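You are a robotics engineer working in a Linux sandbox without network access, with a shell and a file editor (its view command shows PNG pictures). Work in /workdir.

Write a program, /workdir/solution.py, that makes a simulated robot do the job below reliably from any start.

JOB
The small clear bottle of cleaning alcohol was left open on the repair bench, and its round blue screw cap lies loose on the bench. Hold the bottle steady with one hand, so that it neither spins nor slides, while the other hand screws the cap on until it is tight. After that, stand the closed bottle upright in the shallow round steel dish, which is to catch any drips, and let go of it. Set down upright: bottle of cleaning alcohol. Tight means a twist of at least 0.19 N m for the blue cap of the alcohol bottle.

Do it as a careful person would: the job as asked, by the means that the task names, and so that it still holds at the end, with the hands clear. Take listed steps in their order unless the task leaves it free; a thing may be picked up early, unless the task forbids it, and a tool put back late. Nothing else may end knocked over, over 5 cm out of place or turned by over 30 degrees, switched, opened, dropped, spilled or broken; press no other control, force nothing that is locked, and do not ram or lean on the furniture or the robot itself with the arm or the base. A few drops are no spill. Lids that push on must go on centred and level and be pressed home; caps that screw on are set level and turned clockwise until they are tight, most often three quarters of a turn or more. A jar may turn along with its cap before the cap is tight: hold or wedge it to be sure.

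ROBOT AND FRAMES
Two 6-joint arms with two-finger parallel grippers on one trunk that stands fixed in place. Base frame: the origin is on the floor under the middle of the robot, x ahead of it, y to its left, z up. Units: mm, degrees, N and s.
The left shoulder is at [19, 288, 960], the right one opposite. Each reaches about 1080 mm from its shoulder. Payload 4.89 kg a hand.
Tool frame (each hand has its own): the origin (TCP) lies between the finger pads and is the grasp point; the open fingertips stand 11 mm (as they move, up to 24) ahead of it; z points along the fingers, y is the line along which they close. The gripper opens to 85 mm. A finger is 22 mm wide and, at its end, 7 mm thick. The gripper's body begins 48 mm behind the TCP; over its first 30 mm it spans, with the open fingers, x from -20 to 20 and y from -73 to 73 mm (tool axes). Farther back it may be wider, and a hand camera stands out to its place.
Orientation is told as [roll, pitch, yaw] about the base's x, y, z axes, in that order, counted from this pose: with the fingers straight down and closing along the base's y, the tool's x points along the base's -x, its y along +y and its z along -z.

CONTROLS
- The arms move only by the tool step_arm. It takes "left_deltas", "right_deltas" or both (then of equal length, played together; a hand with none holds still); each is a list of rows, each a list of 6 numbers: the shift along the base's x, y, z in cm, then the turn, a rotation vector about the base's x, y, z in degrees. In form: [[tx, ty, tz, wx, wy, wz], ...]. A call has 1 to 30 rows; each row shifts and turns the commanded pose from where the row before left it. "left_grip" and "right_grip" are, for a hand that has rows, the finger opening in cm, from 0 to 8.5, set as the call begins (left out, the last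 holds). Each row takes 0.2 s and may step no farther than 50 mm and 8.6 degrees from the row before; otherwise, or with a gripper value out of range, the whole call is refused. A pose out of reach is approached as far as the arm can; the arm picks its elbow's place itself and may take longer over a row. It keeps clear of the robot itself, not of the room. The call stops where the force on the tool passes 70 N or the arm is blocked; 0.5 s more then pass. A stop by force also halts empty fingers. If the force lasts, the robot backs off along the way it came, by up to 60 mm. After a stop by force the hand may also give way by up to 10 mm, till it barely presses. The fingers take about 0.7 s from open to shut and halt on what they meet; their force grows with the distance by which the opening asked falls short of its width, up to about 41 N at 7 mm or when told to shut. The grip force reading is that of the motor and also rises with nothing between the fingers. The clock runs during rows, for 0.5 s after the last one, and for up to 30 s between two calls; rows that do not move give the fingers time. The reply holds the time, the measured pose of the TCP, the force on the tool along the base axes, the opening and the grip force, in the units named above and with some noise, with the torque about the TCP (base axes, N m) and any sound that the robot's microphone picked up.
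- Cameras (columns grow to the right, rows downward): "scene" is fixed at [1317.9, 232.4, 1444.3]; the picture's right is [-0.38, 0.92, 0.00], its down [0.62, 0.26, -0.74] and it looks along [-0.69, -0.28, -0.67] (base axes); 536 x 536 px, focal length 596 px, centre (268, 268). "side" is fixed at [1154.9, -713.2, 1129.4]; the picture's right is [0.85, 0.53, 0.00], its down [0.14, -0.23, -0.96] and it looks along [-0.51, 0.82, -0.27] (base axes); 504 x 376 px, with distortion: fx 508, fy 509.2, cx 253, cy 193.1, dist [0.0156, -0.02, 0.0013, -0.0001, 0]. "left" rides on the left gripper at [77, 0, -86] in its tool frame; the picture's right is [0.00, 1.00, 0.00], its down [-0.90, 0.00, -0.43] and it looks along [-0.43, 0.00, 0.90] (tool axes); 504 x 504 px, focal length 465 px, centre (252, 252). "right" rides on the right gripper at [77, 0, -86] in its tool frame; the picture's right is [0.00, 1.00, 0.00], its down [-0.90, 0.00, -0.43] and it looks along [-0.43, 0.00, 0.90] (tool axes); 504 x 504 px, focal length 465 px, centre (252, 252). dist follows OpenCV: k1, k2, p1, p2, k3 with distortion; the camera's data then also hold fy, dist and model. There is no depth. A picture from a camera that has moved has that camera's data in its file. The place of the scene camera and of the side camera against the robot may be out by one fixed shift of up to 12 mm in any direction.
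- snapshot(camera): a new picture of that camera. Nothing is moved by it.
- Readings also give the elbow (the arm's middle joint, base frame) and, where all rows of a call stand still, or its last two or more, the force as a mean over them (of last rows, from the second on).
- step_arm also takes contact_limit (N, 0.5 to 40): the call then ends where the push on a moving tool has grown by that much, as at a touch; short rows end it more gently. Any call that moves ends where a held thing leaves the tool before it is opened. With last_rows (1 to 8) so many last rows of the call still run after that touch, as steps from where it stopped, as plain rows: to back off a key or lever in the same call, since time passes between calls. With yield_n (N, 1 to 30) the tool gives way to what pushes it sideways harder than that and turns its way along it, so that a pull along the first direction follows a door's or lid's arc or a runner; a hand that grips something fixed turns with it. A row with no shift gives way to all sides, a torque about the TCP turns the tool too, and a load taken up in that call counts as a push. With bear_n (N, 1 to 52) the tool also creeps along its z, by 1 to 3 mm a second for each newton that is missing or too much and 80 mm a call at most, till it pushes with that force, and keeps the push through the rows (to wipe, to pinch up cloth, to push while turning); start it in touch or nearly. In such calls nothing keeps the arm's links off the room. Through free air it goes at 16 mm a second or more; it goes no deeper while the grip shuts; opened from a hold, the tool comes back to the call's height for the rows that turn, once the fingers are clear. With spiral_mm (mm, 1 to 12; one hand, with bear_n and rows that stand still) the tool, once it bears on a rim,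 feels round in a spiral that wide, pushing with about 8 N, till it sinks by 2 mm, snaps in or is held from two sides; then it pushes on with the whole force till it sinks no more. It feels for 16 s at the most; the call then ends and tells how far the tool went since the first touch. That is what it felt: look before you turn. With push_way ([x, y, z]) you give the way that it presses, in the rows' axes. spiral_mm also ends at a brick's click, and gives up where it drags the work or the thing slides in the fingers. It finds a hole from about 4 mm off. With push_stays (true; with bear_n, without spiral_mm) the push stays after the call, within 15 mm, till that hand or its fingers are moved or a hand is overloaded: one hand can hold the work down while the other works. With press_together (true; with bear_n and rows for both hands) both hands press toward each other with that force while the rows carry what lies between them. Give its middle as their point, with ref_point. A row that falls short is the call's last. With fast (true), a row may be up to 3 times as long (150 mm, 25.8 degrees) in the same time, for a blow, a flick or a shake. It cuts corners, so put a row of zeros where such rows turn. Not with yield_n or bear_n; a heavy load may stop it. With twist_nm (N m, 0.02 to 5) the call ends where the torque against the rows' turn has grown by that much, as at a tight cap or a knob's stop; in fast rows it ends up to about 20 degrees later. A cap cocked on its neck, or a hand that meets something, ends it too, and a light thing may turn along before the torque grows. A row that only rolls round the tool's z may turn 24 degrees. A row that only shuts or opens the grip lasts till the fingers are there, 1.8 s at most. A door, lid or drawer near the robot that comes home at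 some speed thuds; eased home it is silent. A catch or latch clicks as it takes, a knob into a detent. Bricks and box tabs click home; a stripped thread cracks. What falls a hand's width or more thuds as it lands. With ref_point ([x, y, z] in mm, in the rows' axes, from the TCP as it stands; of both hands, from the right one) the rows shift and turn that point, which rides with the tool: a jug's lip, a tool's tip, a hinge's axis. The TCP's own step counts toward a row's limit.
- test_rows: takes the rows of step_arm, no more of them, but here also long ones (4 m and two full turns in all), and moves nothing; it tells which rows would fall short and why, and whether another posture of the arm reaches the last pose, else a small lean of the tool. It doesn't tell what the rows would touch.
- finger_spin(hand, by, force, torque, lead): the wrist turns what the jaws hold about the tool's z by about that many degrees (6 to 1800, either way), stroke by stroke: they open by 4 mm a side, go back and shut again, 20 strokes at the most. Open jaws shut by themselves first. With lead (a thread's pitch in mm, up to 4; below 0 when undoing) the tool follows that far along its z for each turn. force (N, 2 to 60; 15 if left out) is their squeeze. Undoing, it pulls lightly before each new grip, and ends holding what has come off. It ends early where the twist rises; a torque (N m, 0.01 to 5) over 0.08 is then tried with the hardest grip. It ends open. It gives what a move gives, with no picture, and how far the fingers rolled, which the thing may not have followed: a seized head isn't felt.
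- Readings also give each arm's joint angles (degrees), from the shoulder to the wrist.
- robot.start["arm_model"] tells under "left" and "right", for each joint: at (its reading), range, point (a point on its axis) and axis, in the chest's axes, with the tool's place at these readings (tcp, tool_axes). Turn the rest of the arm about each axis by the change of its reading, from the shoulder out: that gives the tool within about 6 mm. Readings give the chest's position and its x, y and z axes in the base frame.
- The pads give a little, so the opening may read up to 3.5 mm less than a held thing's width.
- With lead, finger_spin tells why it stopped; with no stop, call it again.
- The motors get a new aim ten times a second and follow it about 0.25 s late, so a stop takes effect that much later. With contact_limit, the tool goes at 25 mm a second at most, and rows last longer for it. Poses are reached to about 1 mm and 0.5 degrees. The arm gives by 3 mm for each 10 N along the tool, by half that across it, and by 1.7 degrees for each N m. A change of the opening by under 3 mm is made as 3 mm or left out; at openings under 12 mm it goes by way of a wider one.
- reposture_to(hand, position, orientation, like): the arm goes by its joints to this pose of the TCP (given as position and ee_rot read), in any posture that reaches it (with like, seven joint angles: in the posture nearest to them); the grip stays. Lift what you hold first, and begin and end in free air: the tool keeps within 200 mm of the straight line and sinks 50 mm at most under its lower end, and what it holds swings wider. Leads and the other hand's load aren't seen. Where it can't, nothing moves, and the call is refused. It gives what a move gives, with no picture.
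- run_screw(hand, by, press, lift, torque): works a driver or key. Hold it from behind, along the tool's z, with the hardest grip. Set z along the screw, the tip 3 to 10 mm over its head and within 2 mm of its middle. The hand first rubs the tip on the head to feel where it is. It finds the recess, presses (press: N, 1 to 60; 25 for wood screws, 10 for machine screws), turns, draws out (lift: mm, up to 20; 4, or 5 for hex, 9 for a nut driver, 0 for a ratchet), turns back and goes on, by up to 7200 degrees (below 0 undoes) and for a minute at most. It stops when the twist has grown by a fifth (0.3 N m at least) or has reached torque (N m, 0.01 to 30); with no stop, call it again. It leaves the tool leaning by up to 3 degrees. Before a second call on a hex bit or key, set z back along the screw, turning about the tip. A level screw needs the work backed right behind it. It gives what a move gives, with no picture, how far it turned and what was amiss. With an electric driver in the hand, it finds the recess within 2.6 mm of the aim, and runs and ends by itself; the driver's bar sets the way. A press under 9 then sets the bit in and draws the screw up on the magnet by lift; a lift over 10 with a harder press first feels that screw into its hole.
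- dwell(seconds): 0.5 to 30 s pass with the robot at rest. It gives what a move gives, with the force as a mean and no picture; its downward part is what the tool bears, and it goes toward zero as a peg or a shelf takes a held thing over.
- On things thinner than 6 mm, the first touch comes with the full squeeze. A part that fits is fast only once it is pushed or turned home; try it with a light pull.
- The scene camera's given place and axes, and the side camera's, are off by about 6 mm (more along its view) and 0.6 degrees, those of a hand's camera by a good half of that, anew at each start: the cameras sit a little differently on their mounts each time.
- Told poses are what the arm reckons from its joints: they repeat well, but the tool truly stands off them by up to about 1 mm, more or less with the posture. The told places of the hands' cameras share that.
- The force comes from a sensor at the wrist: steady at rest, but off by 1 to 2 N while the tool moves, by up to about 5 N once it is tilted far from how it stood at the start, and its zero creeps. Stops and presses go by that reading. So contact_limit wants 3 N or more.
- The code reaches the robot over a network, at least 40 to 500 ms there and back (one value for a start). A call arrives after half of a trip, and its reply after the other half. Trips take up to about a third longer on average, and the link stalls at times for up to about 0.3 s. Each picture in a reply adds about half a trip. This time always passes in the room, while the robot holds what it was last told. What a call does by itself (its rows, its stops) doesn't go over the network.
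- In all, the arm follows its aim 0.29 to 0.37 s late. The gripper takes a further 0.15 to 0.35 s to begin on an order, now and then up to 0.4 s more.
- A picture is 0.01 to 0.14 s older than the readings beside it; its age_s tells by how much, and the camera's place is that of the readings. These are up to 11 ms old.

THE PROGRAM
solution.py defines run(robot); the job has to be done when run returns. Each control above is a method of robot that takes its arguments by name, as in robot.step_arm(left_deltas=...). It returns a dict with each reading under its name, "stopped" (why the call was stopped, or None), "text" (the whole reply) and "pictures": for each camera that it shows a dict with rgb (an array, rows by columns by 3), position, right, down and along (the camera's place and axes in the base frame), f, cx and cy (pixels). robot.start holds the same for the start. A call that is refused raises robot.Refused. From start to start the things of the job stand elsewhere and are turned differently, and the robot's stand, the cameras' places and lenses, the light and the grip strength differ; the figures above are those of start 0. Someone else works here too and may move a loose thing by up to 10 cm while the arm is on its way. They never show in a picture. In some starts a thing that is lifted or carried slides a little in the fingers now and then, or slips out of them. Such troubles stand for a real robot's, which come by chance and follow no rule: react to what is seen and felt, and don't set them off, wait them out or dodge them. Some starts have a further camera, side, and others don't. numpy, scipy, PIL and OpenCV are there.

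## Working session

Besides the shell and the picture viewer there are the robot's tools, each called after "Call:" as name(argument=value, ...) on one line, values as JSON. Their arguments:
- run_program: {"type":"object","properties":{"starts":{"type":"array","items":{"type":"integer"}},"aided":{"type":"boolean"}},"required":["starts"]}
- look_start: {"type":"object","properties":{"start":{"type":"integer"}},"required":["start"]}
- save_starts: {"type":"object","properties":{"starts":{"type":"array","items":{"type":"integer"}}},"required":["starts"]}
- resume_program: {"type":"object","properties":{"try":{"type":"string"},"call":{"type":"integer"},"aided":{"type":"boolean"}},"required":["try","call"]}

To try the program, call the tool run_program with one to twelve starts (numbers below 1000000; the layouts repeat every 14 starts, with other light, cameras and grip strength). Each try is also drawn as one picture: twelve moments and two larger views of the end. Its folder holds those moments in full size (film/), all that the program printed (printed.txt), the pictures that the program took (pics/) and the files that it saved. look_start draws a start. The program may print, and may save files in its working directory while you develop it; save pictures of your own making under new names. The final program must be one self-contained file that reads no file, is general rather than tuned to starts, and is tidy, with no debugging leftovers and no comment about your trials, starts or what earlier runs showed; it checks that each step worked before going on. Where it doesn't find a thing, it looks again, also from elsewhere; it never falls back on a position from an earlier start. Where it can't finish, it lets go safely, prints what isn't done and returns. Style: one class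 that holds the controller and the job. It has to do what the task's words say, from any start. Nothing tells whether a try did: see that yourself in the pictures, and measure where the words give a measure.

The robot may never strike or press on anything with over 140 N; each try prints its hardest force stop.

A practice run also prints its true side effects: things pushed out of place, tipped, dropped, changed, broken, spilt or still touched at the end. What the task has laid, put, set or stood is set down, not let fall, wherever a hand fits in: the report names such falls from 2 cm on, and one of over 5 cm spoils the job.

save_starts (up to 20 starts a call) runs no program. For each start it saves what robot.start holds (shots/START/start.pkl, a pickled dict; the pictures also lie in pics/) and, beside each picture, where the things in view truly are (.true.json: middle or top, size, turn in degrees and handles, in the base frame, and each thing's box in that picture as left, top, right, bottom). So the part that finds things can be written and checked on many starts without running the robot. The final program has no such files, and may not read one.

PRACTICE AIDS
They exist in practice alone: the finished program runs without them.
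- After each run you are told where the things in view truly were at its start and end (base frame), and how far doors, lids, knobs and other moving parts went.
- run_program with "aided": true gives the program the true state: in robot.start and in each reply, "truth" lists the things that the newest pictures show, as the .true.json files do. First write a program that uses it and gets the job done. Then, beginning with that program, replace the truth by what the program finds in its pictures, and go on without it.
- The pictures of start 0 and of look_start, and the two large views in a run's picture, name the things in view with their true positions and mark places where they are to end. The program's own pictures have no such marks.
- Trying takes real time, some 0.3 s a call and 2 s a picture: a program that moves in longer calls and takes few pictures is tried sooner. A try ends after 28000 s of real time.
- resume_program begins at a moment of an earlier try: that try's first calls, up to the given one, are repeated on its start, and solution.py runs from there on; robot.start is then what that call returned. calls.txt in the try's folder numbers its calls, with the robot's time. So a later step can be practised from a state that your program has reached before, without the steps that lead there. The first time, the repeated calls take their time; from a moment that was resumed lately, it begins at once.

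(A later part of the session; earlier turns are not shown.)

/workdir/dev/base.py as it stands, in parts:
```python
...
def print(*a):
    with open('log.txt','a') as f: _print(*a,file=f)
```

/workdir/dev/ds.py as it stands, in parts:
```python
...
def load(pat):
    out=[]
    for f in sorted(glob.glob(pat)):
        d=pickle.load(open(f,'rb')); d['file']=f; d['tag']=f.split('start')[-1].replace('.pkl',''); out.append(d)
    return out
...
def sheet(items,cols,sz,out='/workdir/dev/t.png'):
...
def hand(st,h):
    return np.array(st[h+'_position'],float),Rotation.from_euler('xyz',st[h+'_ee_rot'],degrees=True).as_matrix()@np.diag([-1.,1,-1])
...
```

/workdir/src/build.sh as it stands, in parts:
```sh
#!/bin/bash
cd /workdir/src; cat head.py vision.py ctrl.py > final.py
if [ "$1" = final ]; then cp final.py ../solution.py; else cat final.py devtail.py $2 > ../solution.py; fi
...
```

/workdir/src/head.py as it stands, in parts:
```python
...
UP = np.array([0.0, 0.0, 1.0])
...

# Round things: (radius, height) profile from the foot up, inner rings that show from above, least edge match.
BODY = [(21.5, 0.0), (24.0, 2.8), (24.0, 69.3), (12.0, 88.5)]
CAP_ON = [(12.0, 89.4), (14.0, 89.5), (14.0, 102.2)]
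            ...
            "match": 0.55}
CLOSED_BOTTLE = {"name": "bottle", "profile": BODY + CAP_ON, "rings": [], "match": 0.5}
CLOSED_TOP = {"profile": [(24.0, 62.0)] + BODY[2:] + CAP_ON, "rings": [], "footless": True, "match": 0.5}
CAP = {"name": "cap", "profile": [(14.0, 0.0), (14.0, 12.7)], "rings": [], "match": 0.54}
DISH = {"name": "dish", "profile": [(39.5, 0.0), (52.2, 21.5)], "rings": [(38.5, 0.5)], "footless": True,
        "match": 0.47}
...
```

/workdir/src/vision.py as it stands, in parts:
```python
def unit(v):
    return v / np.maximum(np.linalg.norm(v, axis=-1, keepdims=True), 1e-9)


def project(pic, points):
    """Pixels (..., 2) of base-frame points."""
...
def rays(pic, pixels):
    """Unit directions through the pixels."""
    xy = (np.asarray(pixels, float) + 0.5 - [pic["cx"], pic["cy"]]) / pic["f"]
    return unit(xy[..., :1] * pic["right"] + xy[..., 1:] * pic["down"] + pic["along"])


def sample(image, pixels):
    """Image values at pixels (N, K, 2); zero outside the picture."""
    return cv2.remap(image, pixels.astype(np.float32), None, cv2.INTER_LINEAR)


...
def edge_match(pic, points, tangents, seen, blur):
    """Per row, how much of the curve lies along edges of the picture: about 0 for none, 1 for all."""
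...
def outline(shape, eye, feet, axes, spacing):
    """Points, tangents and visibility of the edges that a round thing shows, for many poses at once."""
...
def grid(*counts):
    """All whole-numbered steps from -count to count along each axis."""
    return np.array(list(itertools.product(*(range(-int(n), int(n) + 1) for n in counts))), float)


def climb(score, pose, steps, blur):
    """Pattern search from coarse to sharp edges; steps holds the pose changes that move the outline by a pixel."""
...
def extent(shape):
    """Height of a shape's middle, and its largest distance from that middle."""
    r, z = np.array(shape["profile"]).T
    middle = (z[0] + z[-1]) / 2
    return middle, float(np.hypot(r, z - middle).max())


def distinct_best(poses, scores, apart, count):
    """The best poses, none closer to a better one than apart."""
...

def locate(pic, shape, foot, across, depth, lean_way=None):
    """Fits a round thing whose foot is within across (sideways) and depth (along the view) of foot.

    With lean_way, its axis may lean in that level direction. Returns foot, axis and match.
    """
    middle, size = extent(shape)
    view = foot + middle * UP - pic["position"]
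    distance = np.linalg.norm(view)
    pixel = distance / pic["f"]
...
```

```bash
cd /workdir; for s in 3 10 27 29; do echo "== $s"; sed -n '/> stand_in_dish/,$p' runs/009_start$s/log.txt | grep -v "sight(right, dish" | grep -B4 -A7 "left the tool" | cut -c1-150; done; echo == 22;  grep -B5 -A6 "left the tool" runs/009_start22/log.txt | cut -c1-150;  echo == 3;  grep -m1 -B9 -A6 "left the tool" runs/009_start3/log.txt | cut -c1-150
```

```text
== 3
     72 t=124.2 r [736.8, 146.2, 974.7] [-0.1, 0.2, -21.9] w 45.2 0.1 F [-0.1, 0.3, -0.2] Tz -0.02 
     73 t=126.3 r [736.9, 146.1, 974.2] [0.0, 0.3, 54.9] w 45.2 0.2 F [-0.1, 0.2, -0.3] Tz 0.0 
     74 t=129.1 r [827.8, -86.2, 1038.9] [0.1, -15.1, 54.9] w 45.2 0.1 F [-0.1, 0.7, -0.3] Tz -0.02 
     76 t=131.6 r [829.3, -82.3, 1040.1] [0.0, -15.1, 54.9] w 45.2 0.0 F [-0.4, 0.1, -0.3] Tz -0.02 
     77 t=133.8 l [732.8, 147.7, 854.6] [-0.9, 79.0, 157.0] w 29.6 37.6 F [-2.0, 0.3, 5.4] Tz 0.08 stopped in row 4 (left hand): the held thing left t
   . fit_close(left, cap, [737.3 146.5 888.5], 9.0) = ([745.6 144.8 887.7], [-0.  0.  1.])  #78  0.57
     80 t=138.6 l [836.7, 112.1, 853.9] [-0.3, 79.1, 158.1] w 28.5 38.1 F [-1.6, 0.5, 2.4] Tz 0.05 
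   . fit_close(left, cap, [850.4 108.5 888.5], 9.0) = None  #81  0.27
   . fit_close(left, cap, [850.4 108.5 874.5], 9.0) = None  #82  0.25
   . fit_close(left, cap, [850.4 108.5 860.5], 9.0) = None  #83  0.41
   . fit_close(left, cap, [850.4 108.5 846.5], 9.0) = None  #84  0.47
   > set_bottle_down t=138.6
== 10
     62 t=103.3 r [816.1, -220.0, 1039.5] [-0.1, -15.1, 55.1] w 45.6 0.1 F [0.5, 0.4, -1.6] Tz -0.01 
     64 t=105.7 r [803.5, -208.0, 1040.7] [-0.1, -15.1, 55.1] w 45.6 0.1 F [0.2, 0.1, -0.6] Tz 0.0 
     65 t=107.5 l [781.1, 50.0, 855.4] [0.1, 79.1, 153.0] w 47.2 39.4 F [0.0, 1.7, -0.8] Tz -0.22 
   . fit_close(left, cap, [784.3  48.  890.4], 9.0) = ([784.2  48.2 890.1], [-0.  0.  1.])  #66  0.88
     68 t=111.2 l [835.7, 9.6, 855.5] [0.0, 78.9, 152.3] w 27.5 18.7 F [0.4, 2.0, 0.5] Tz -0.26 stopped in row 6 (left hand): the held thing left the 
   . fit_close(left, cap, [838.6   8.  890.4], 9.0) = None  #69  0.25
   . fit_close(left, cap, [838.6   8.  876.4], 9.0) = None  #70  0.27
   . fit_close(left, cap, [838.6   8.  862.4], 9.0) = None  #71  0.24
   . fit_close(left, cap, [838.6   8.  848.4], 9.0) = None  #72  0.24
   > set_bottle_down t=111.2
      73 t=116.0 l [835.8, 9.7, 854.7] [0.0, 78.9, 152.4] w 28.9 27.7 F [0.6, 2.1, 1.5] Tz -0.27 stopped in row 3 (left hand): the force on the tool c
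      74 t=118.2 l [835.7, 9.7, 854.6] [0.0, 78.9, 152.3] w 84.8 0.0 F [0.0, 2.1, 1.0] Tz -0.24 
== 27
     60 t=88.4 r [766.4, -116.1, 1039.9] [-0.2, -14.9, 55.0] w 45.1 0.1 F [0.1, -0.4, -0.3] Tz 0.0 
     62 t=90.3 r [755.5, -110.3, 1040.5] [-0.2, -14.9, 55.0] w 45.1 0.0 F [0.4, -0.4, -0.5] Tz 0.02 
     63 t=92.0 l [671.1, 26.2, 854.6] [-1.8, 79.0, 145.4] w 47.2 24.4 F [-0.7, -0.4, -3.7] Tz -0.07 
   . fit_close(left, cap, [674.8  23.9 889. ], 9.0) = ([674.7  24.  889. ], [-0.  0.  1.])  #64  0.91
     66 t=95.4 l [752.4, 34.7, 858.7] [3.7, 79.1, 154.0] w 29.7 24.4 F [-2.2, -2.7, 1.7] Tz -0.03 stopped in row 6 (left hand): the held thing left th
   . fit_close(left, cap, [773.8  37.  889. ], 9.0) = None  #67  0.23
   . fit_close(left, cap, [773.8  37.  875. ], 9.0) = None  #68  0.16
   . fit_close(left, cap, [773.8  37.  861. ], 9.0) = None  #69  0.24
   . fit_close(left, cap, [773.8  37.  847. ], 9.0) = None  #70  0.29
   > set_bottle_down t=95.4
      71 t=99.0 l [752.4, 34.7, 858.9] [3.6, 79.1, 154.0] w 29.7 24.8 F [-1.4, -1.4, -0.9] Tz -0.06 stopped in row 3 (left hand): the force on the too
      72 t=101.2 l [751.9, 35.8, 858.8] [1.7, 79.1, 152.1] w 85.3 0.2 F [-1.4, -0.7, -2.2] Tz 0.02 
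== 29
     60 t=76.7 r [721.7, -54.9, 974.8] [0.1, -0.1, -35.7] w 45.6 0.0 F [0.0, 0.0, -0.5] Tz 0.0 
     61 t=78.5 r [721.6, -54.8, 974.7] [0.1, -0.1, 55.0] w 45.6 0.2 F [-0.3, 0.6, -0.2] Tz 0.01 
     62 t=80.8 r [859.7, -243.6, 1039.9] [0.1, -15.0, 54.9] w 45.6 0.1 F [0.1, 0.1, -1.2] Tz -0.01 
     64 t=82.3 r [844.3, -230.6, 1040.2] [0.0, -15.0, 54.9] w 45.6 0.0 F [0.2, 0.4, -1.1] Tz 0.02 
     65 t=83.7 l [719.9, -51.7, 854.0] [0.1, 78.9, 144.3] w 36.8 0.1 F [-0.1, -1.5, 0.1] Tz 0.16 stopped in row 4 (left hand): the held thing left the
   > set_bottle_down t=83.7
      66 t=85.5 l [720.3, -51.7, 853.6] [0.2, 78.9, 144.3] w 85.1 0.0 F [0.3, -1.7, 0.7] Tz 0.15 
      67 t=87.3 l [671.7, -16.5, 859.3] [0.1, 78.9, 144.3] w 85.1 0.1 F [0.4, -1.4, 0.8] Tz 0.11 
      68 t=88.6 l [618.6, 21.3, 883.9] [0.1, 78.9, 144.3] w 85.1 0.0 F [0.5, -1.4, 0.8] Tz 0.1 
   < set_bottle_down(None) = None
  < carry() = None
  . sight(left, bottle, [723.5 -54.  762.1]) = [724.4 -56.6 759.5]  #69  0.75 0.75 0.22 0.19
--
     82 t=102.2 r [844.8, -231.5, 1040.1] [0.1, -15.0, 54.9] w 45.6 0.1 F [-0.3, 0.4, -0.7] Tz -0.01 
     84 t=103.7 r [844.8, -231.5, 1040.1] [0.1, -15.0, 54.9] w 45.6 0.2 F [0.2, 0.5, -0.7] Tz 0.0 
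     85 t=105.2 l [720.8, -53.3, 853.5] [0.6, 79.0, 145.2] w 46.4 33.6 F [-0.2, -0.7, -0.7] Tz 0.05 
   . fit_close(left, cap, [723.6 -55.4 889.6], 9.0) = ([722.9 -54.5 889.4], [-0.  0.  1.])  #86  0.89
     88 t=108.1 l [792.9, -59.9, 858.8] [6.2, 79.1, 152.4] w 29.6 32.8 F [-1.1, -2.2, 2.9] Tz 0.08 stopped in row 6 (left hand): the held thing left t
   . fit_close(left, cap, [862.1 -64.8 889.6], 9.0) = None  #89  0.45
   . fit_close(left, cap, [862.1 -64.8 875.6], 9.0) = None  #90  0.21
   . fit_close(left, cap, [862.1 -64.8 861.6], 9.0) = None  #91  0.25
   . fit_close(left, cap, [862.1 -64.8 847.6], 9.0) = None  #92  0.26
   > set_bottle_down t=108.1
      93 t=110.4 l [792.8, -60.2, 858.8] [4.6, 79.1, 150.9] w 29.6 33.7 F [0.0, -1.3, 1.8] Tz 0.04 stopped in row 3 (left hand): the force on the tool
      94 t=112.2 l [792.7, -60.1, 858.7] [4.8, 79.2, 151.2] w 85.1 0.1 F [0.2, -1.4, 0.9] Tz 0.11 
== 22
     26 t=33.4 r [668.8, -76.5, 781.4] [0.1, -0.3, 149.9] w 45.4 0.1 F [0.2, -0.3, 0.7] Tz 0.03 stopped in row 9 (right hand): the force on the tool c
     27 t=34.6 r [668.9, -76.3, 784.9] [0.1, -0.3, 149.9] w 45.4 0.0 F [0.4, 0.5, 0.0] Tz 0.02 
     28 t=36.2 r [668.8, -76.3, 784.9] [0.1, -0.3, 149.9] w 30.2 45.0 F [0.6, 0.2, 0.2] Tz 0.03 
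  < pick_cap() = True
  > bring_cap t=36.2
     29 t=37.6 r [668.0, -76.7, 904.5] [0.0, -0.2, 149.9] w 0.0 36.5 F [-1.0, 0.4, -0.2] Tz 0.01 stopped in row 5 (right hand): the held thing left th
  < bring_cap() = None
  . fit_close(left, cap, [718.8  93.2 854. ]) = None  #30  0.42
  > pick_cap t=37.6
   . sight(right, cap, [668.5 -76.1 759.3]) = [682.1 -86.3 759.8]  #31  0.91 0.91
   . plan() = ([718.8  93.2 759.8], -26.4)  #31 
     32 t=40.4 r [667.8, -77.0, 974.5] [0.1, -0.3, 149.9] w 0.0 36.3 F [0.3, 0.2, -0.1] Tz 0.01 
== 3
  < grip_on_neck([746.6 144.8 857. ], -22.1) = False
  . fit_close(left, cap, [737.3 146.5 853.2]) = None  #24  0.47
  > pick_cap t=39.6
   . sight(right, cap, [671.8 -40.7 756.8]) = None  #25  0.00
   > search t=39.6
    . sight(right, cap) = None  #26 
    . sight(left, cap) = None  #27 
    . sight(scene, cap) = [677.6 -26.9 753.7]  #28  0.87
    . sight(side, cap) = [602.5 -78.2 729.9]  #29  0.84
      30 t=45.6 r [747.9, 146.1, 944.4] [-0.1, 0.1, -22.1] w 0.0 30.7 F [0.0, -0.3, -1.0] Tz -0.02 stopped in row 3 (right hand): the held thing left 
      31 t=49.2 r [517.5, -138.3, 1040.1] [0.1, -15.0, 34.8] w 0.0 30.2 F [0.2, 0.6, -0.2] Tz -0.01 
    . sight(right, cap) = [671.9 -40.1 756.4]  #32  0.90
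   < search(cap) = [671.9 -40.1 756.4]
   . plan() = ([737.3 146.5 759. ], -22.1)  #32 
     33 t=52.4 r [672.3, -40.3, 971.0] [-0.2, 0.0, 34.2] w 45.6 0.1 F [0.0, -0.4, 0.0] Tz 0.01 
     34 t=55.0 r [672.3, -40.4, 971.1] [-0.1, -0.2, 160.1] w 45.6 0.0 F [-0.4, -0.4, -0.6] Tz 0.0 
```

```bash
cd /workdir; python3 - <<'E'
import cv2,numpy as np,sys
sys.path.insert(0,'dev')
from ds import sheet
it=[]
for s,ns in ((3,['078_left','079_right','081_left','090_left']),(10,['066_left','069_left','070_left']),(27,['067_left']),(29,['089_left']),(22,['031_right']),(21,['019_left']),(3,['092_scene'])):
    for n in ns:
        im=cv2.imread(f'runs/009_start{s}/pics/{n}.png')
        if im is None: print('no',s,n); continue
        it.append((f'{s} {n}',im[...,::-1]))
sheet(it,4,400)
E
ls runs/009_start3/pics | grep png | tail -22 | tr '\n' ' '; grep -A4 "77 t=" runs/009_start3/log.txt | head -2
```

```text
no 3 078_left
no 3 079_right
no 3 081_left
no 3 090_left
no 10 066_left
no 10 069_left
no 10 070_left
no 27 067_left
no 29 089_left
no 22 031_right
no 21 019_left
no 3 092_scene
094_right.png 098_left.png 099_right.png 101_left.png 102_left.png 103_left.png 105_left.png 111_left.png 112_left.png 113_right.png 114_scene.png 115_side.png 117_right.png 120_right.png 122_right.png 124_right.png 127_right.png 129_right.png 132_right.png 134_right.png 136_right.png 139_right.png      77 t=133.8 l [732.8, 147.7, 854.6] [-0.9, 79.0, 157.0] w 29.6 37.6 F [-2.0, 0.3, 5.4] Tz 0.08 stopped in row 4 (left hand): the held thing left the tool; the commanded pose is now the measured o
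   . fit_close(left, cap, [737.3 146.5 888.5], 9.0) = ([745.6 144.8 887.7], [-0.  0.  1.])  #78  0.57[ WARN:0@0.191] global loadsave.cpp:275 findDecoder imread_('runs/009_start3/pics/078_left.png'): can't open/read file: check file path/integrity
[ WARN:0@0.191] global loadsave.cpp:275 findDecoder imread_('runs/009_start3/pics/079_right.png'): can't open/read file: check file path/integrity
[ WARN:0@0.191] global loadsave.cpp:275 findDecoder imread_('runs/009_start3/pics/081_left.png'): can't open/read file: check file path/integrity
[ WARN:0@0.191] global loadsave.cpp:275 findDecoder imread_('runs/009_start3/pics/090_left.png'): can't open/read file: check file path/integrity
[ WARN:0@0.191] global loadsave.cpp:275 findDecoder imread_('runs/009_start10/pics/066_left.png'): can't open/read file: check file path/integrity
[ WARN:0@0.191] global loadsave.cpp:275 findDecoder imread_('runs/009_start10/pics/069_left.png'): can't open/read file: check file path/integrity
[ WARN:0@0.191] global loadsave.cpp:275 findDecoder imread_('runs/009_start10/pics/070_left.png'): can't open/read file: check file path/integrity
[ WARN:0@0.191] global loadsave.cpp:275 findDecoder imread_('runs/009_start27/pics/067_left.png'): can't open/read file: check file path/integrity
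[ WARN:0@0.192] global loadsave.cpp:275 findDecoder imread_('runs/009_start29/pics/089_left.png'): can't open/read file: check file path/integrity
[ WARN:0@0.192] global loadsave.cpp:275 findDecoder imread_('runs/009_start22/pics/031_right.png'): can't open/read file: check file path/integrity
[ WARN:0@0.192] global loadsave.cpp:275 findDecoder imread_('runs/009_start21/pics/019_left.png'): can't open/read file: check file path/integrity
[ WARN:0@0.192] global loadsave.cpp:275 findDecoder imread_('runs/009_start3/pics/092_scene.png'): can't open/read file: check file path/integrity
Traceback (most recent call last):
  File "<stdin>", line 10, in <module>
  File "/workdir/dev/ds.py", line 18, in sheet
    cv2.imwrite(out,np.vstack([np.hstack(t[i:i+cols]) for i in range(0,len(t),cols)]))
                    ~~~~~~~~~^^^^^^^^^^^^^^^^^^^^^^^^^^^^^^^^^^^^^^^^^^^^^^^^^^^^^^^^
ValueError: need at least one array to concatenate
```

View /workdir/dev/t.png

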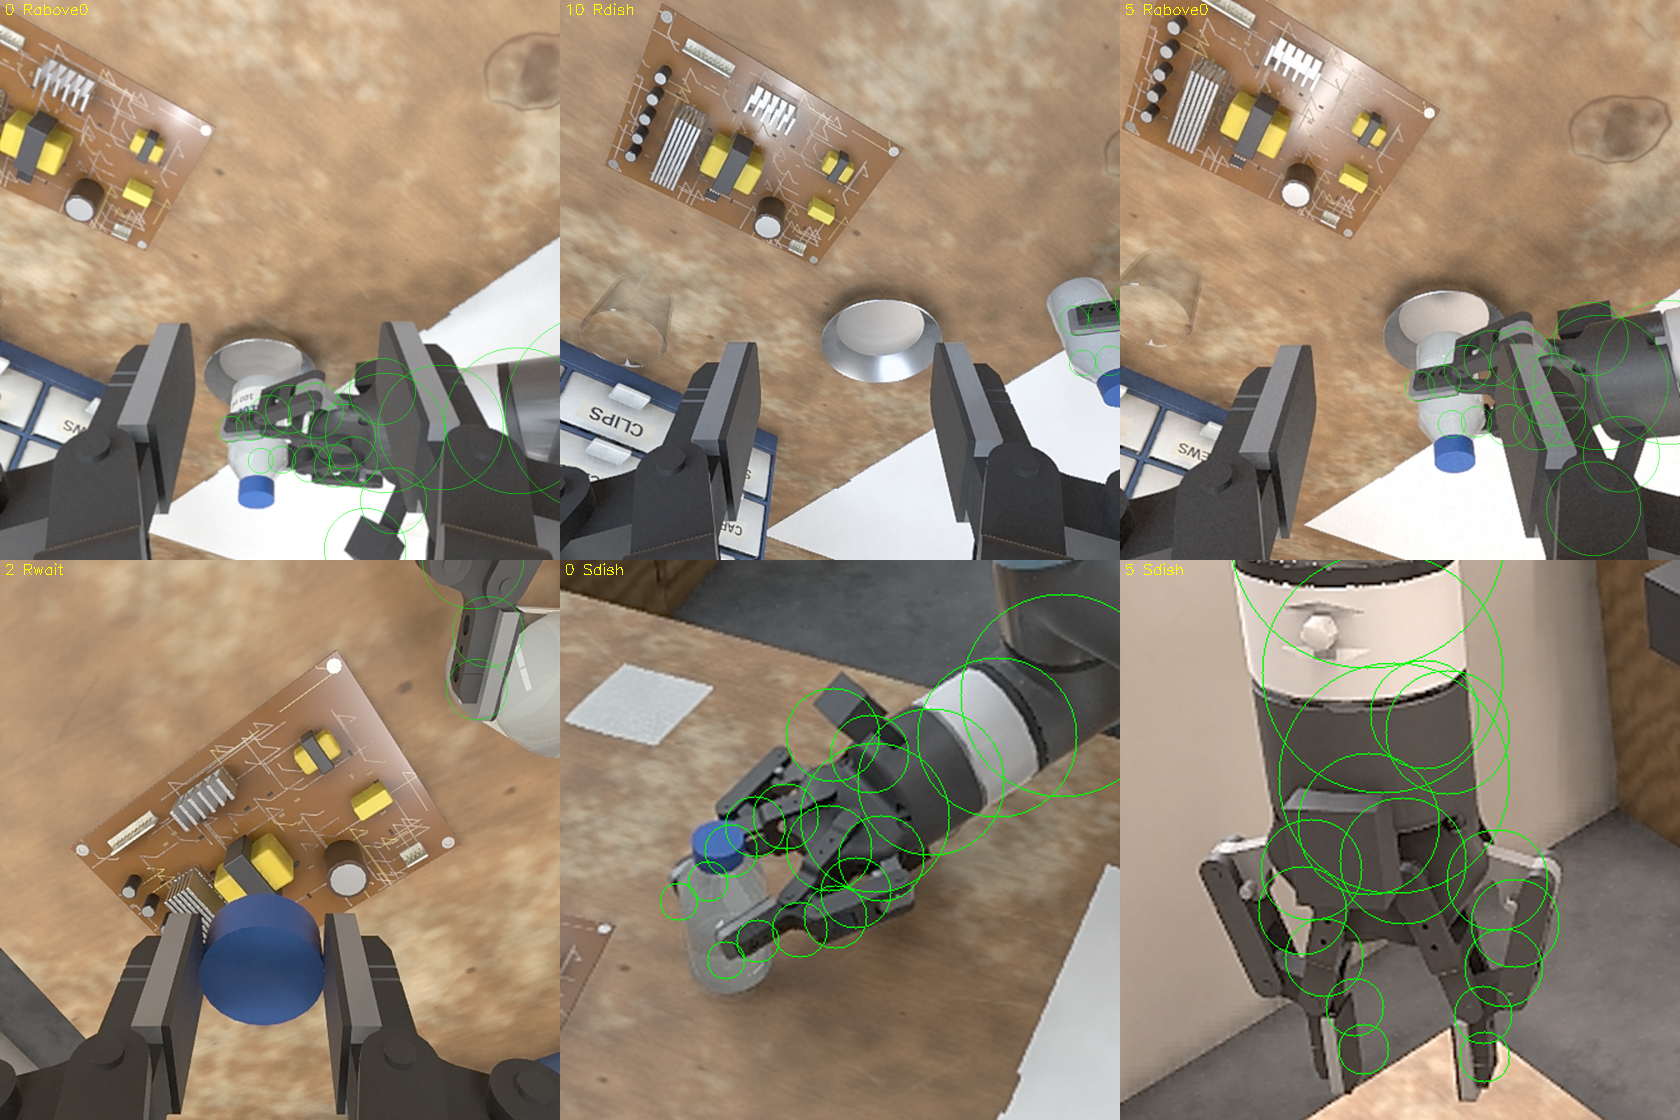

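```bash
cd /workdir; cat > dev/rl.py <<'E'
import glob,pickle,cv2,os,sys,numpy as np
sys.path.insert(0,'/workdir/dev'); from ds import sheet,hand
def shots(run):
    """call number -> dict(pic,state,cam,truth), calibrated as in the run"""
    d=run if run.startswith('/') else '/workdir/runs/'+run
    ps=sorted(glob.glob(d+'/p[0-9]*.pkl')); ims=[f for f in sorted(glob.glob(d+'/pics/*.png')) if not os.path.basename(f).startswith('000')]
    ims=ims[len(ims)-len(ps):]
    return {int(os.path.basename(p)[1:-4]):(p,i) for p,i in zip(ps,ims)}
def get(run,n):
    S=shots(run); p,i=S[n]; x=pickle.load(open(p,'rb')); assert x['cam'] in i,(p,i)
    x['pic']['rgb']=np.ascontiguousarray(cv2.imread(i)[...,::-1])
    if x['cam'] in ('left','right'):
        last=pickle.load(open(S[max(S)][0],'rb'))['fit'][x['cam']][0]
        x['pic']['position']=x['pic']['position']+hand(x['state'],x['cam'])[1]@last
    return x
if __name__=='__main__':
    it=[]
    for a in sys.argv[3:]:
        run,ns=a.split(':')
        for n in ns.split(','): it.append((f"{run.split('start')[-1]} #{n}",get(run,int(n))['pic']['rgb']))
    sheet(it,int(sys.argv[1]),int(sys.argv[2]))
E
python3 dev/rl.py 4 380 009_start3:78,79,81,89 009_start10:69,70 009_start27:67 009_start29:89 009_start22:31 009_start21:19 009_start3:91,92
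```

```text
(no output)
```

View /workdir/dev/t.png

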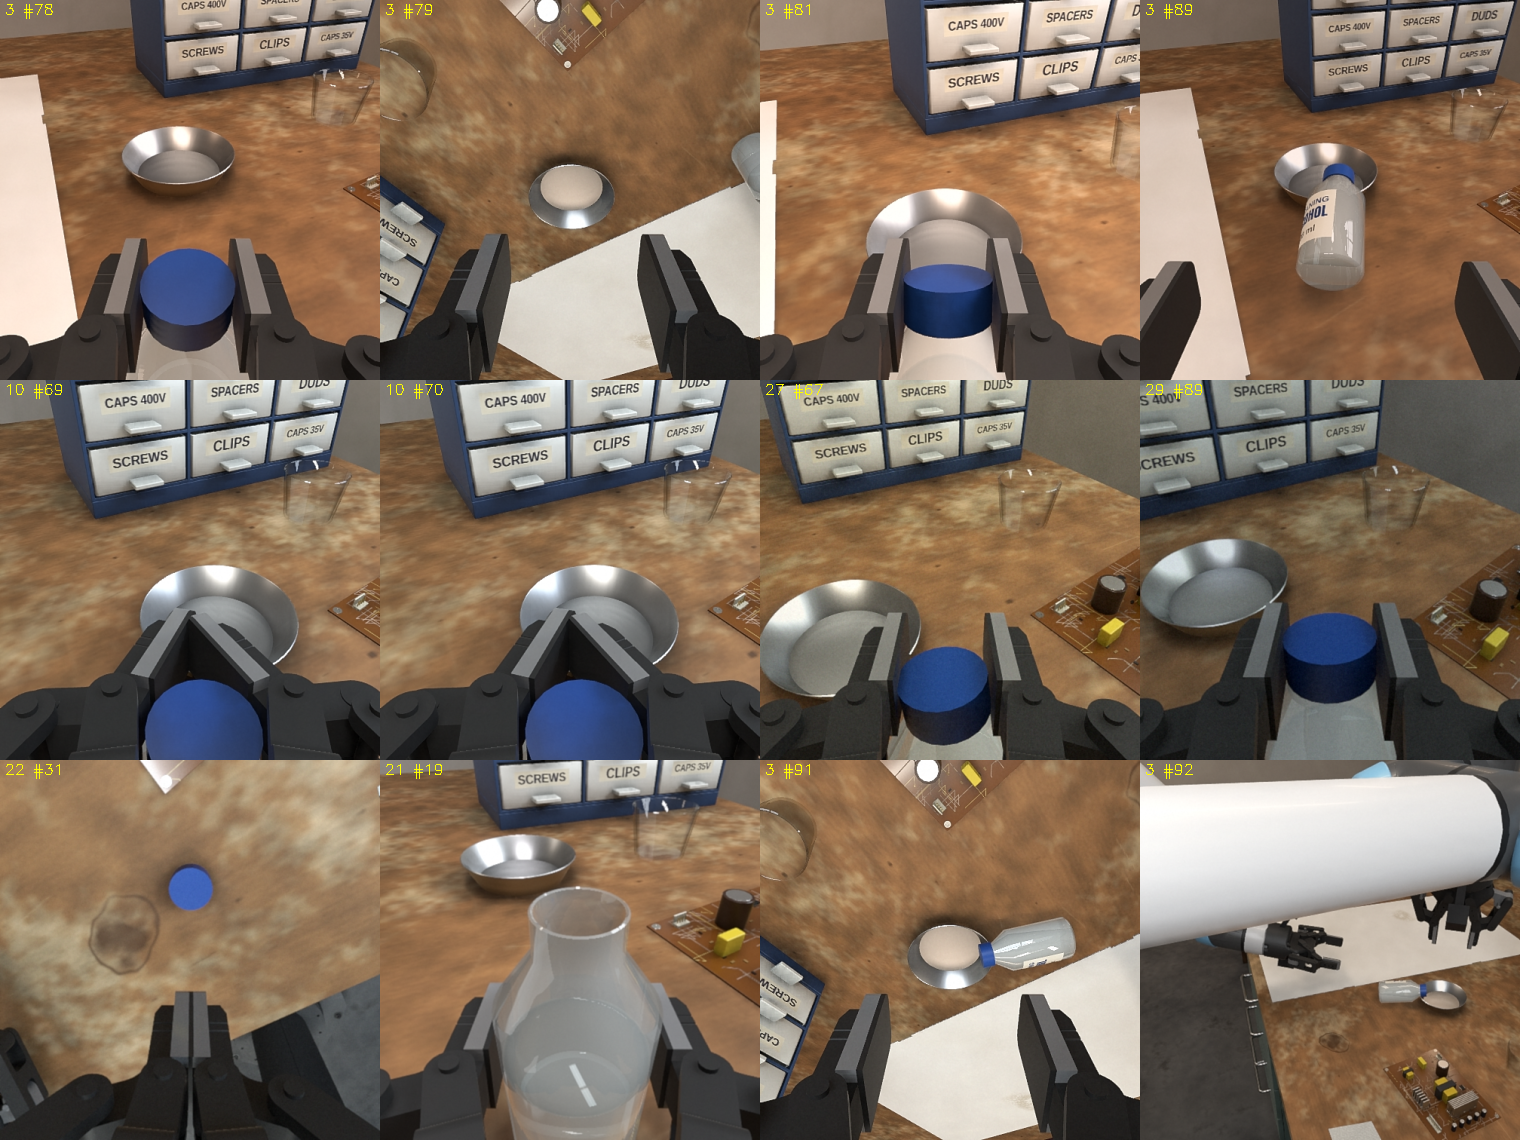

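```bash
cd /workdir/src; python3 - <<'E'
v=open('vision.py').read()
v=v[:v.index("def locate(")]+'''def locate(pic, shape, foot, across, depth, axis=UP, lean_ways=()):
    """Fits a round thing whose foot is within across (sideways) and depth (along the view) of foot.

    Its axis may lean towards each of lean_ways. Returns match, foot and axis.
    """
    middle, size = extent(shape)
    view = foot + middle * axis - pic["position"]
    distance = np.linalg.norm(view)
    pixel = distance / pic["f"]
    sideways = unit(np.cross(view, pic["down"]))
    steps = np.zeros((3 + len(lean_ways), 6))
    steps[:3, :3] = np.array([sideways, np.cross(unit(view), sideways), view / size]) * pixel
    steps[3:, 3:] = np.reshape(lean_ways, (-1, 3)) * 1.5 * pixel / size

    def place(poses):
        axes = unit(poses[:, 3:])
        return poses[:, :3] - middle * axes, axes

    def score(poses, blur):
        spacing = max(size / 14, 1.2 * blur * pixel)
        return edge_match(pic, *outline(shape, pic["position"], *place(poses), spacing), blur)

    reach = np.array([across, across, depth * size / distance]) / pixel
    blur = 2
    while np.prod(2 * reach / (1.3 * blur) + 1) > 6000:
        blur *= 2
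    cells = grid(*np.round(reach / (1.3 * blur)))
    first, stride = np.r_[foot + middle * axis, axis], steps[:3] * 1.3 * blur
    seeds = distinct_best(cells, score(first + cells @ stride, blur), 1.9, 4)
    fits = np.array([climb(score, first + seed @ stride, steps, blur) for seed in seeds])
    scores = score(fits, 1)
    feet, axes = place(fits)
    best = scores.argmax()
    return float(scores[best]), feet[best], axes[best]


def colour_mask(pic, colour):
    """Where the picture is "blue" like the cap, or "grey" like steel or clear plastic."""
    if colour not in pic:
        r, g, b = cv2.split(cv2.GaussianBlur(pic["rgb"].astype(np.float32), (0, 0), 1.0) + 4.0)
        blue = (b > 1.3 * g) & (b > 1.55 * r)
        pic.update(blue=blue.astype(np.float32), grey=((r < 1.5 * b) & ~blue & (g > 35)).astype(np.float32))
    return pic[colour]


def share_inside(pic, colour, shape, foot, axis, scales=(0.2, 0.5, 0.8)):
    """Share of a colour on scaled copies of a thing's outline."""
    points, _, seen = outline(shape, pic["position"], foot[None], axis, 4.0)
    centre = foot + extent(shape)[0] * axis
    copies = centre + (points[seen] - centre) * np.array(scales)[:, None, None]
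    return float(sample(colour_mask(pic, colour), project(pic, copies)).mean())


def right_colours(pic, shape, foot, axis):
    """Whether a fitted thing is blue where its cap is, or else mostly grey."""
    if "cap_at" in shape:
        return share_inside(pic, "blue", CAP, foot + shape["cap_at"] * axis, axis) > 0.7
    return share_inside(pic, "grey", shape, foot, axis) > 0.5


def in_work_area(points):
    return (points[..., 0] > 300) & (np.linalg.norm(points[..., :2], axis=-1) < 1200)


def find_standing(pic, shape, bench, near):
    """Fits of a grey thing that stands on the bench, near a known place or anywhere in the picture."""
    middle, size = extent(shape)
    ways = rays(pic, np.argwhere(cv2.blur(colour_mask(pic, "grey"), (9, 9))[::3, ::3] > 0.4)[:, ::-1] * 3)
    ways = ways[ways[:, 2] < -0.15]
    feet = pic["position"] + ways * (bench + middle - pic["position"][2]) / ways[:, 2:] - middle * UP
    feet = feet[in_work_area(feet)]
    guesses = [] if near is None else [near]
    if len(feet):
        scores = np.concatenate([edge_match(pic, *outline(shape, pic["position"], part, UP, size / 6), 2)
                                 for part in np.array_split(feet, 1 + len(feet) // 4000)])
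        guesses += distinct_best(feet, scores, 30.0, 3)
    fits = []
    for guess in guesses:
        distance = np.linalg.norm(guess - pic["position"])
        match, foot, _ = locate(pic, shape, guess, 0.012 * distance, 0.02 * distance)
        view = foot + middle * UP - pic["position"]
        if abs(foot[2] - bench) < max(20.0, -0.08 * view[2]):
            # The dish's size tells its distance less well than the height of the bench does.
            fits.append((match, foot + view * (bench - foot[2]) / view[2] * (shape is DISH), UP))
    return fits


def find_by_cap(pic, shape):
    """Fits of the cap or of the closed bottle in any attitude, one for each blue spot that is of the cap's shape."""
    blue = cv2.morphologyEx(colour_mask(pic, "blue"), cv2.MORPH_OPEN, np.ones((3, 3))).astype(np.uint8)
    _, _, boxes, centres = cv2.connectedComponentsWithStats(blue)
    height = shape["cap_at"] + extent(CAP)[0]
    size = extent(shape)[1]
    axes = ATTITUDES[ATTITUDES[:, 2] > (0.0 if shape is CAP else -0.4)]
    fits = []
    for (_, _, wide, high, area), centre in zip(boxes[1:], centres[1:]):
        if area < 60 or area < 0.45 * wide * high or max(wide, high) > 2.6 * min(wide, high):
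            continue
        way = rays(pic, centre)
        distance = pic["f"] * np.sqrt(600.0 / area / (way @ pic["along"]) ** 3)
        middles = pic["position"] + np.outer(distance * np.linspace(0.7, 1.15, 7), way)
        if not in_work_area(middles).any():
            continue
        poses = np.array([np.r_[middle - height * axis, axis] for middle in middles for axis in axes])
        blur = 2 if size * pic["f"] / distance < 40 else 4
        scores = edge_match(pic, *outline(shape, pic["position"], poses[:, :3], poses[:, 3:], size / 12), blur)
        tries = []
        for axis in distinct_best(poses[:, 3:], scores, 0.35, 3):
            foot = poses[np.argmax(scores - 9 * np.linalg.norm(poses[:, 3:] - axis, axis=1)), :3]
            across = unit(np.cross(axis, [0.6, 0.8, 0.0]) + 1e-6)
            tries.append(locate(pic, shape, foot, 2.5, 0.06 * distance, axis, (across, np.cross(axis, across))))
        match, foot, axis = max(tries, key=lambda fit: fit[0])
        if share_inside(pic, "blue", CAP, foot + shape["cap_at"] * axis, axis, (1.6, 1.9)) < 0.4:
            fits.append((match, foot, axis))
    return fits
'''
open('vision.py','w').write(v)
h=open('head.py').read()
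h=h.replace('''"rings": [], "match": 0.5}
CLOSED_TOP''','''"rings": [], "cap_at": 89.5, "match": 0.5}
CLOSED_TOP''').replace('''"footless": True, "match": 0.5}
CAP =''','''"footless": True, "cap_at": 89.5,
              "match": 0.5}
CAP =''').replace('''(14.0, 12.7)], "rings": [], "match": 0.54}''','''(14.0, 12.7)], "rings": [], "cap_at": 0.0, "match": 0.54}''')
h=h.replace('''
# Round things:''','''ATTITUDES = np.array([(np.sqrt(1 - z * z) * np.cos(2.39996 * i), np.sqrt(1 - z * z) * np.sin(2.39996 * i), z)
                      for i, z in enumerate(np.linspace(1, -1, 900))])  # spread evenly over all directions

# Round things:''')
open('head.py','w').write(h)
E
cat head.py vision.py > ../dev/v2.py; cd ../dev; cat > t5.py <<'E'
from rl import *; from v2 import *; import time
def draw(pic,shape,foot,axis=UP,im=None):
    im=pic['rgb'].copy() if im is None else im
    p,t,w=outline(shape,pic['position'],np.array([foot],float),np.array([axis],float),2.5)
    for q in project(pic,p[0][w[0]]): cv2.circle(im,(int(round(q[0])),int(round(q[1]))),1,(255,0,255),-1)
    return im
if __name__=='__main__':
  it=[]
  for run,n,sh in [('009_start3',78,CAP),('009_start3',81,CAP),('009_start3',89,CLOSED_BOTTLE),('009_start3',91,CLOSED_BOTTLE),('009_start3',92,CLOSED_BOTTLE),('009_start10',69,CAP),('009_start27',67,CAP),('009_start29',89,CAP),('009_start22',31,CAP),('009_start22',4,CAP),('009_start29',69,CLOSED_BOTTLE),('009_start29',87,CLOSED_BOTTLE)]:
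    x=get(run,n); pic=x['pic']; t=time.time(); f=find_by_cap(pic,sh); im=pic['rgb'].copy()
    print(run,n,f'{time.time()-t:.1f}s',[(round(m,2),p.round(1),round(np.degrees(np.arccos(a[2])),1),right_colours(pic,sh,p,a)) for m,p,a in f])
    for m,p,a in f: draw(pic,sh,p,a,im)
    it.append((f'{run[4:]} {n}',im))
  sheet(it,4,380)
E
python3 t5.py
```

```text
009_start3 78 2.1s [(0.66, array([738.9, 145.4, 853.1]), np.float64(45.0), True)]
009_start3 81 2.2s [(0.82, array([838.8, 111.6, 846.7]), np.float64(32.4), True)]
009_start3 89 3.1s [(0.43, array([858.9,  93.4, 715.8]), np.float64(34.0), True)]
009_start3 91 2.6s [(0.82, array([808.7, 121.8, 786.3]), np.float64(86.4), True)]
009_start3 92 1.0s [(0.77, array([815. , 130.1, 790.9]), np.float64(79.0), True)]
009_start10 69 3.3s [(0.48, array([815.3,  16.8, 854.8]), np.float64(34.4), True)]
009_start27 67 2.4s [(0.82, array([746.9,  37.1, 850.6]), np.float64(14.1), True)]
009_start29 89 1.8s [(0.85, array([798.3, -64. , 851.3]), np.float64(14.8), True)]
009_start22 31 1.4s [(0.93, array([679.2, -83.5, 757.3]), np.float64(15.9), True)]
009_start22 4 0.5s [(0.91, array([674.1, -71.6, 752.3]), np.float64(3.0), True)]
009_start29 69 2.4s [(0.77, array([723.9, -56.5, 760.7]), np.float64(1.0), True)]
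009_start29 87 0.0s []
```

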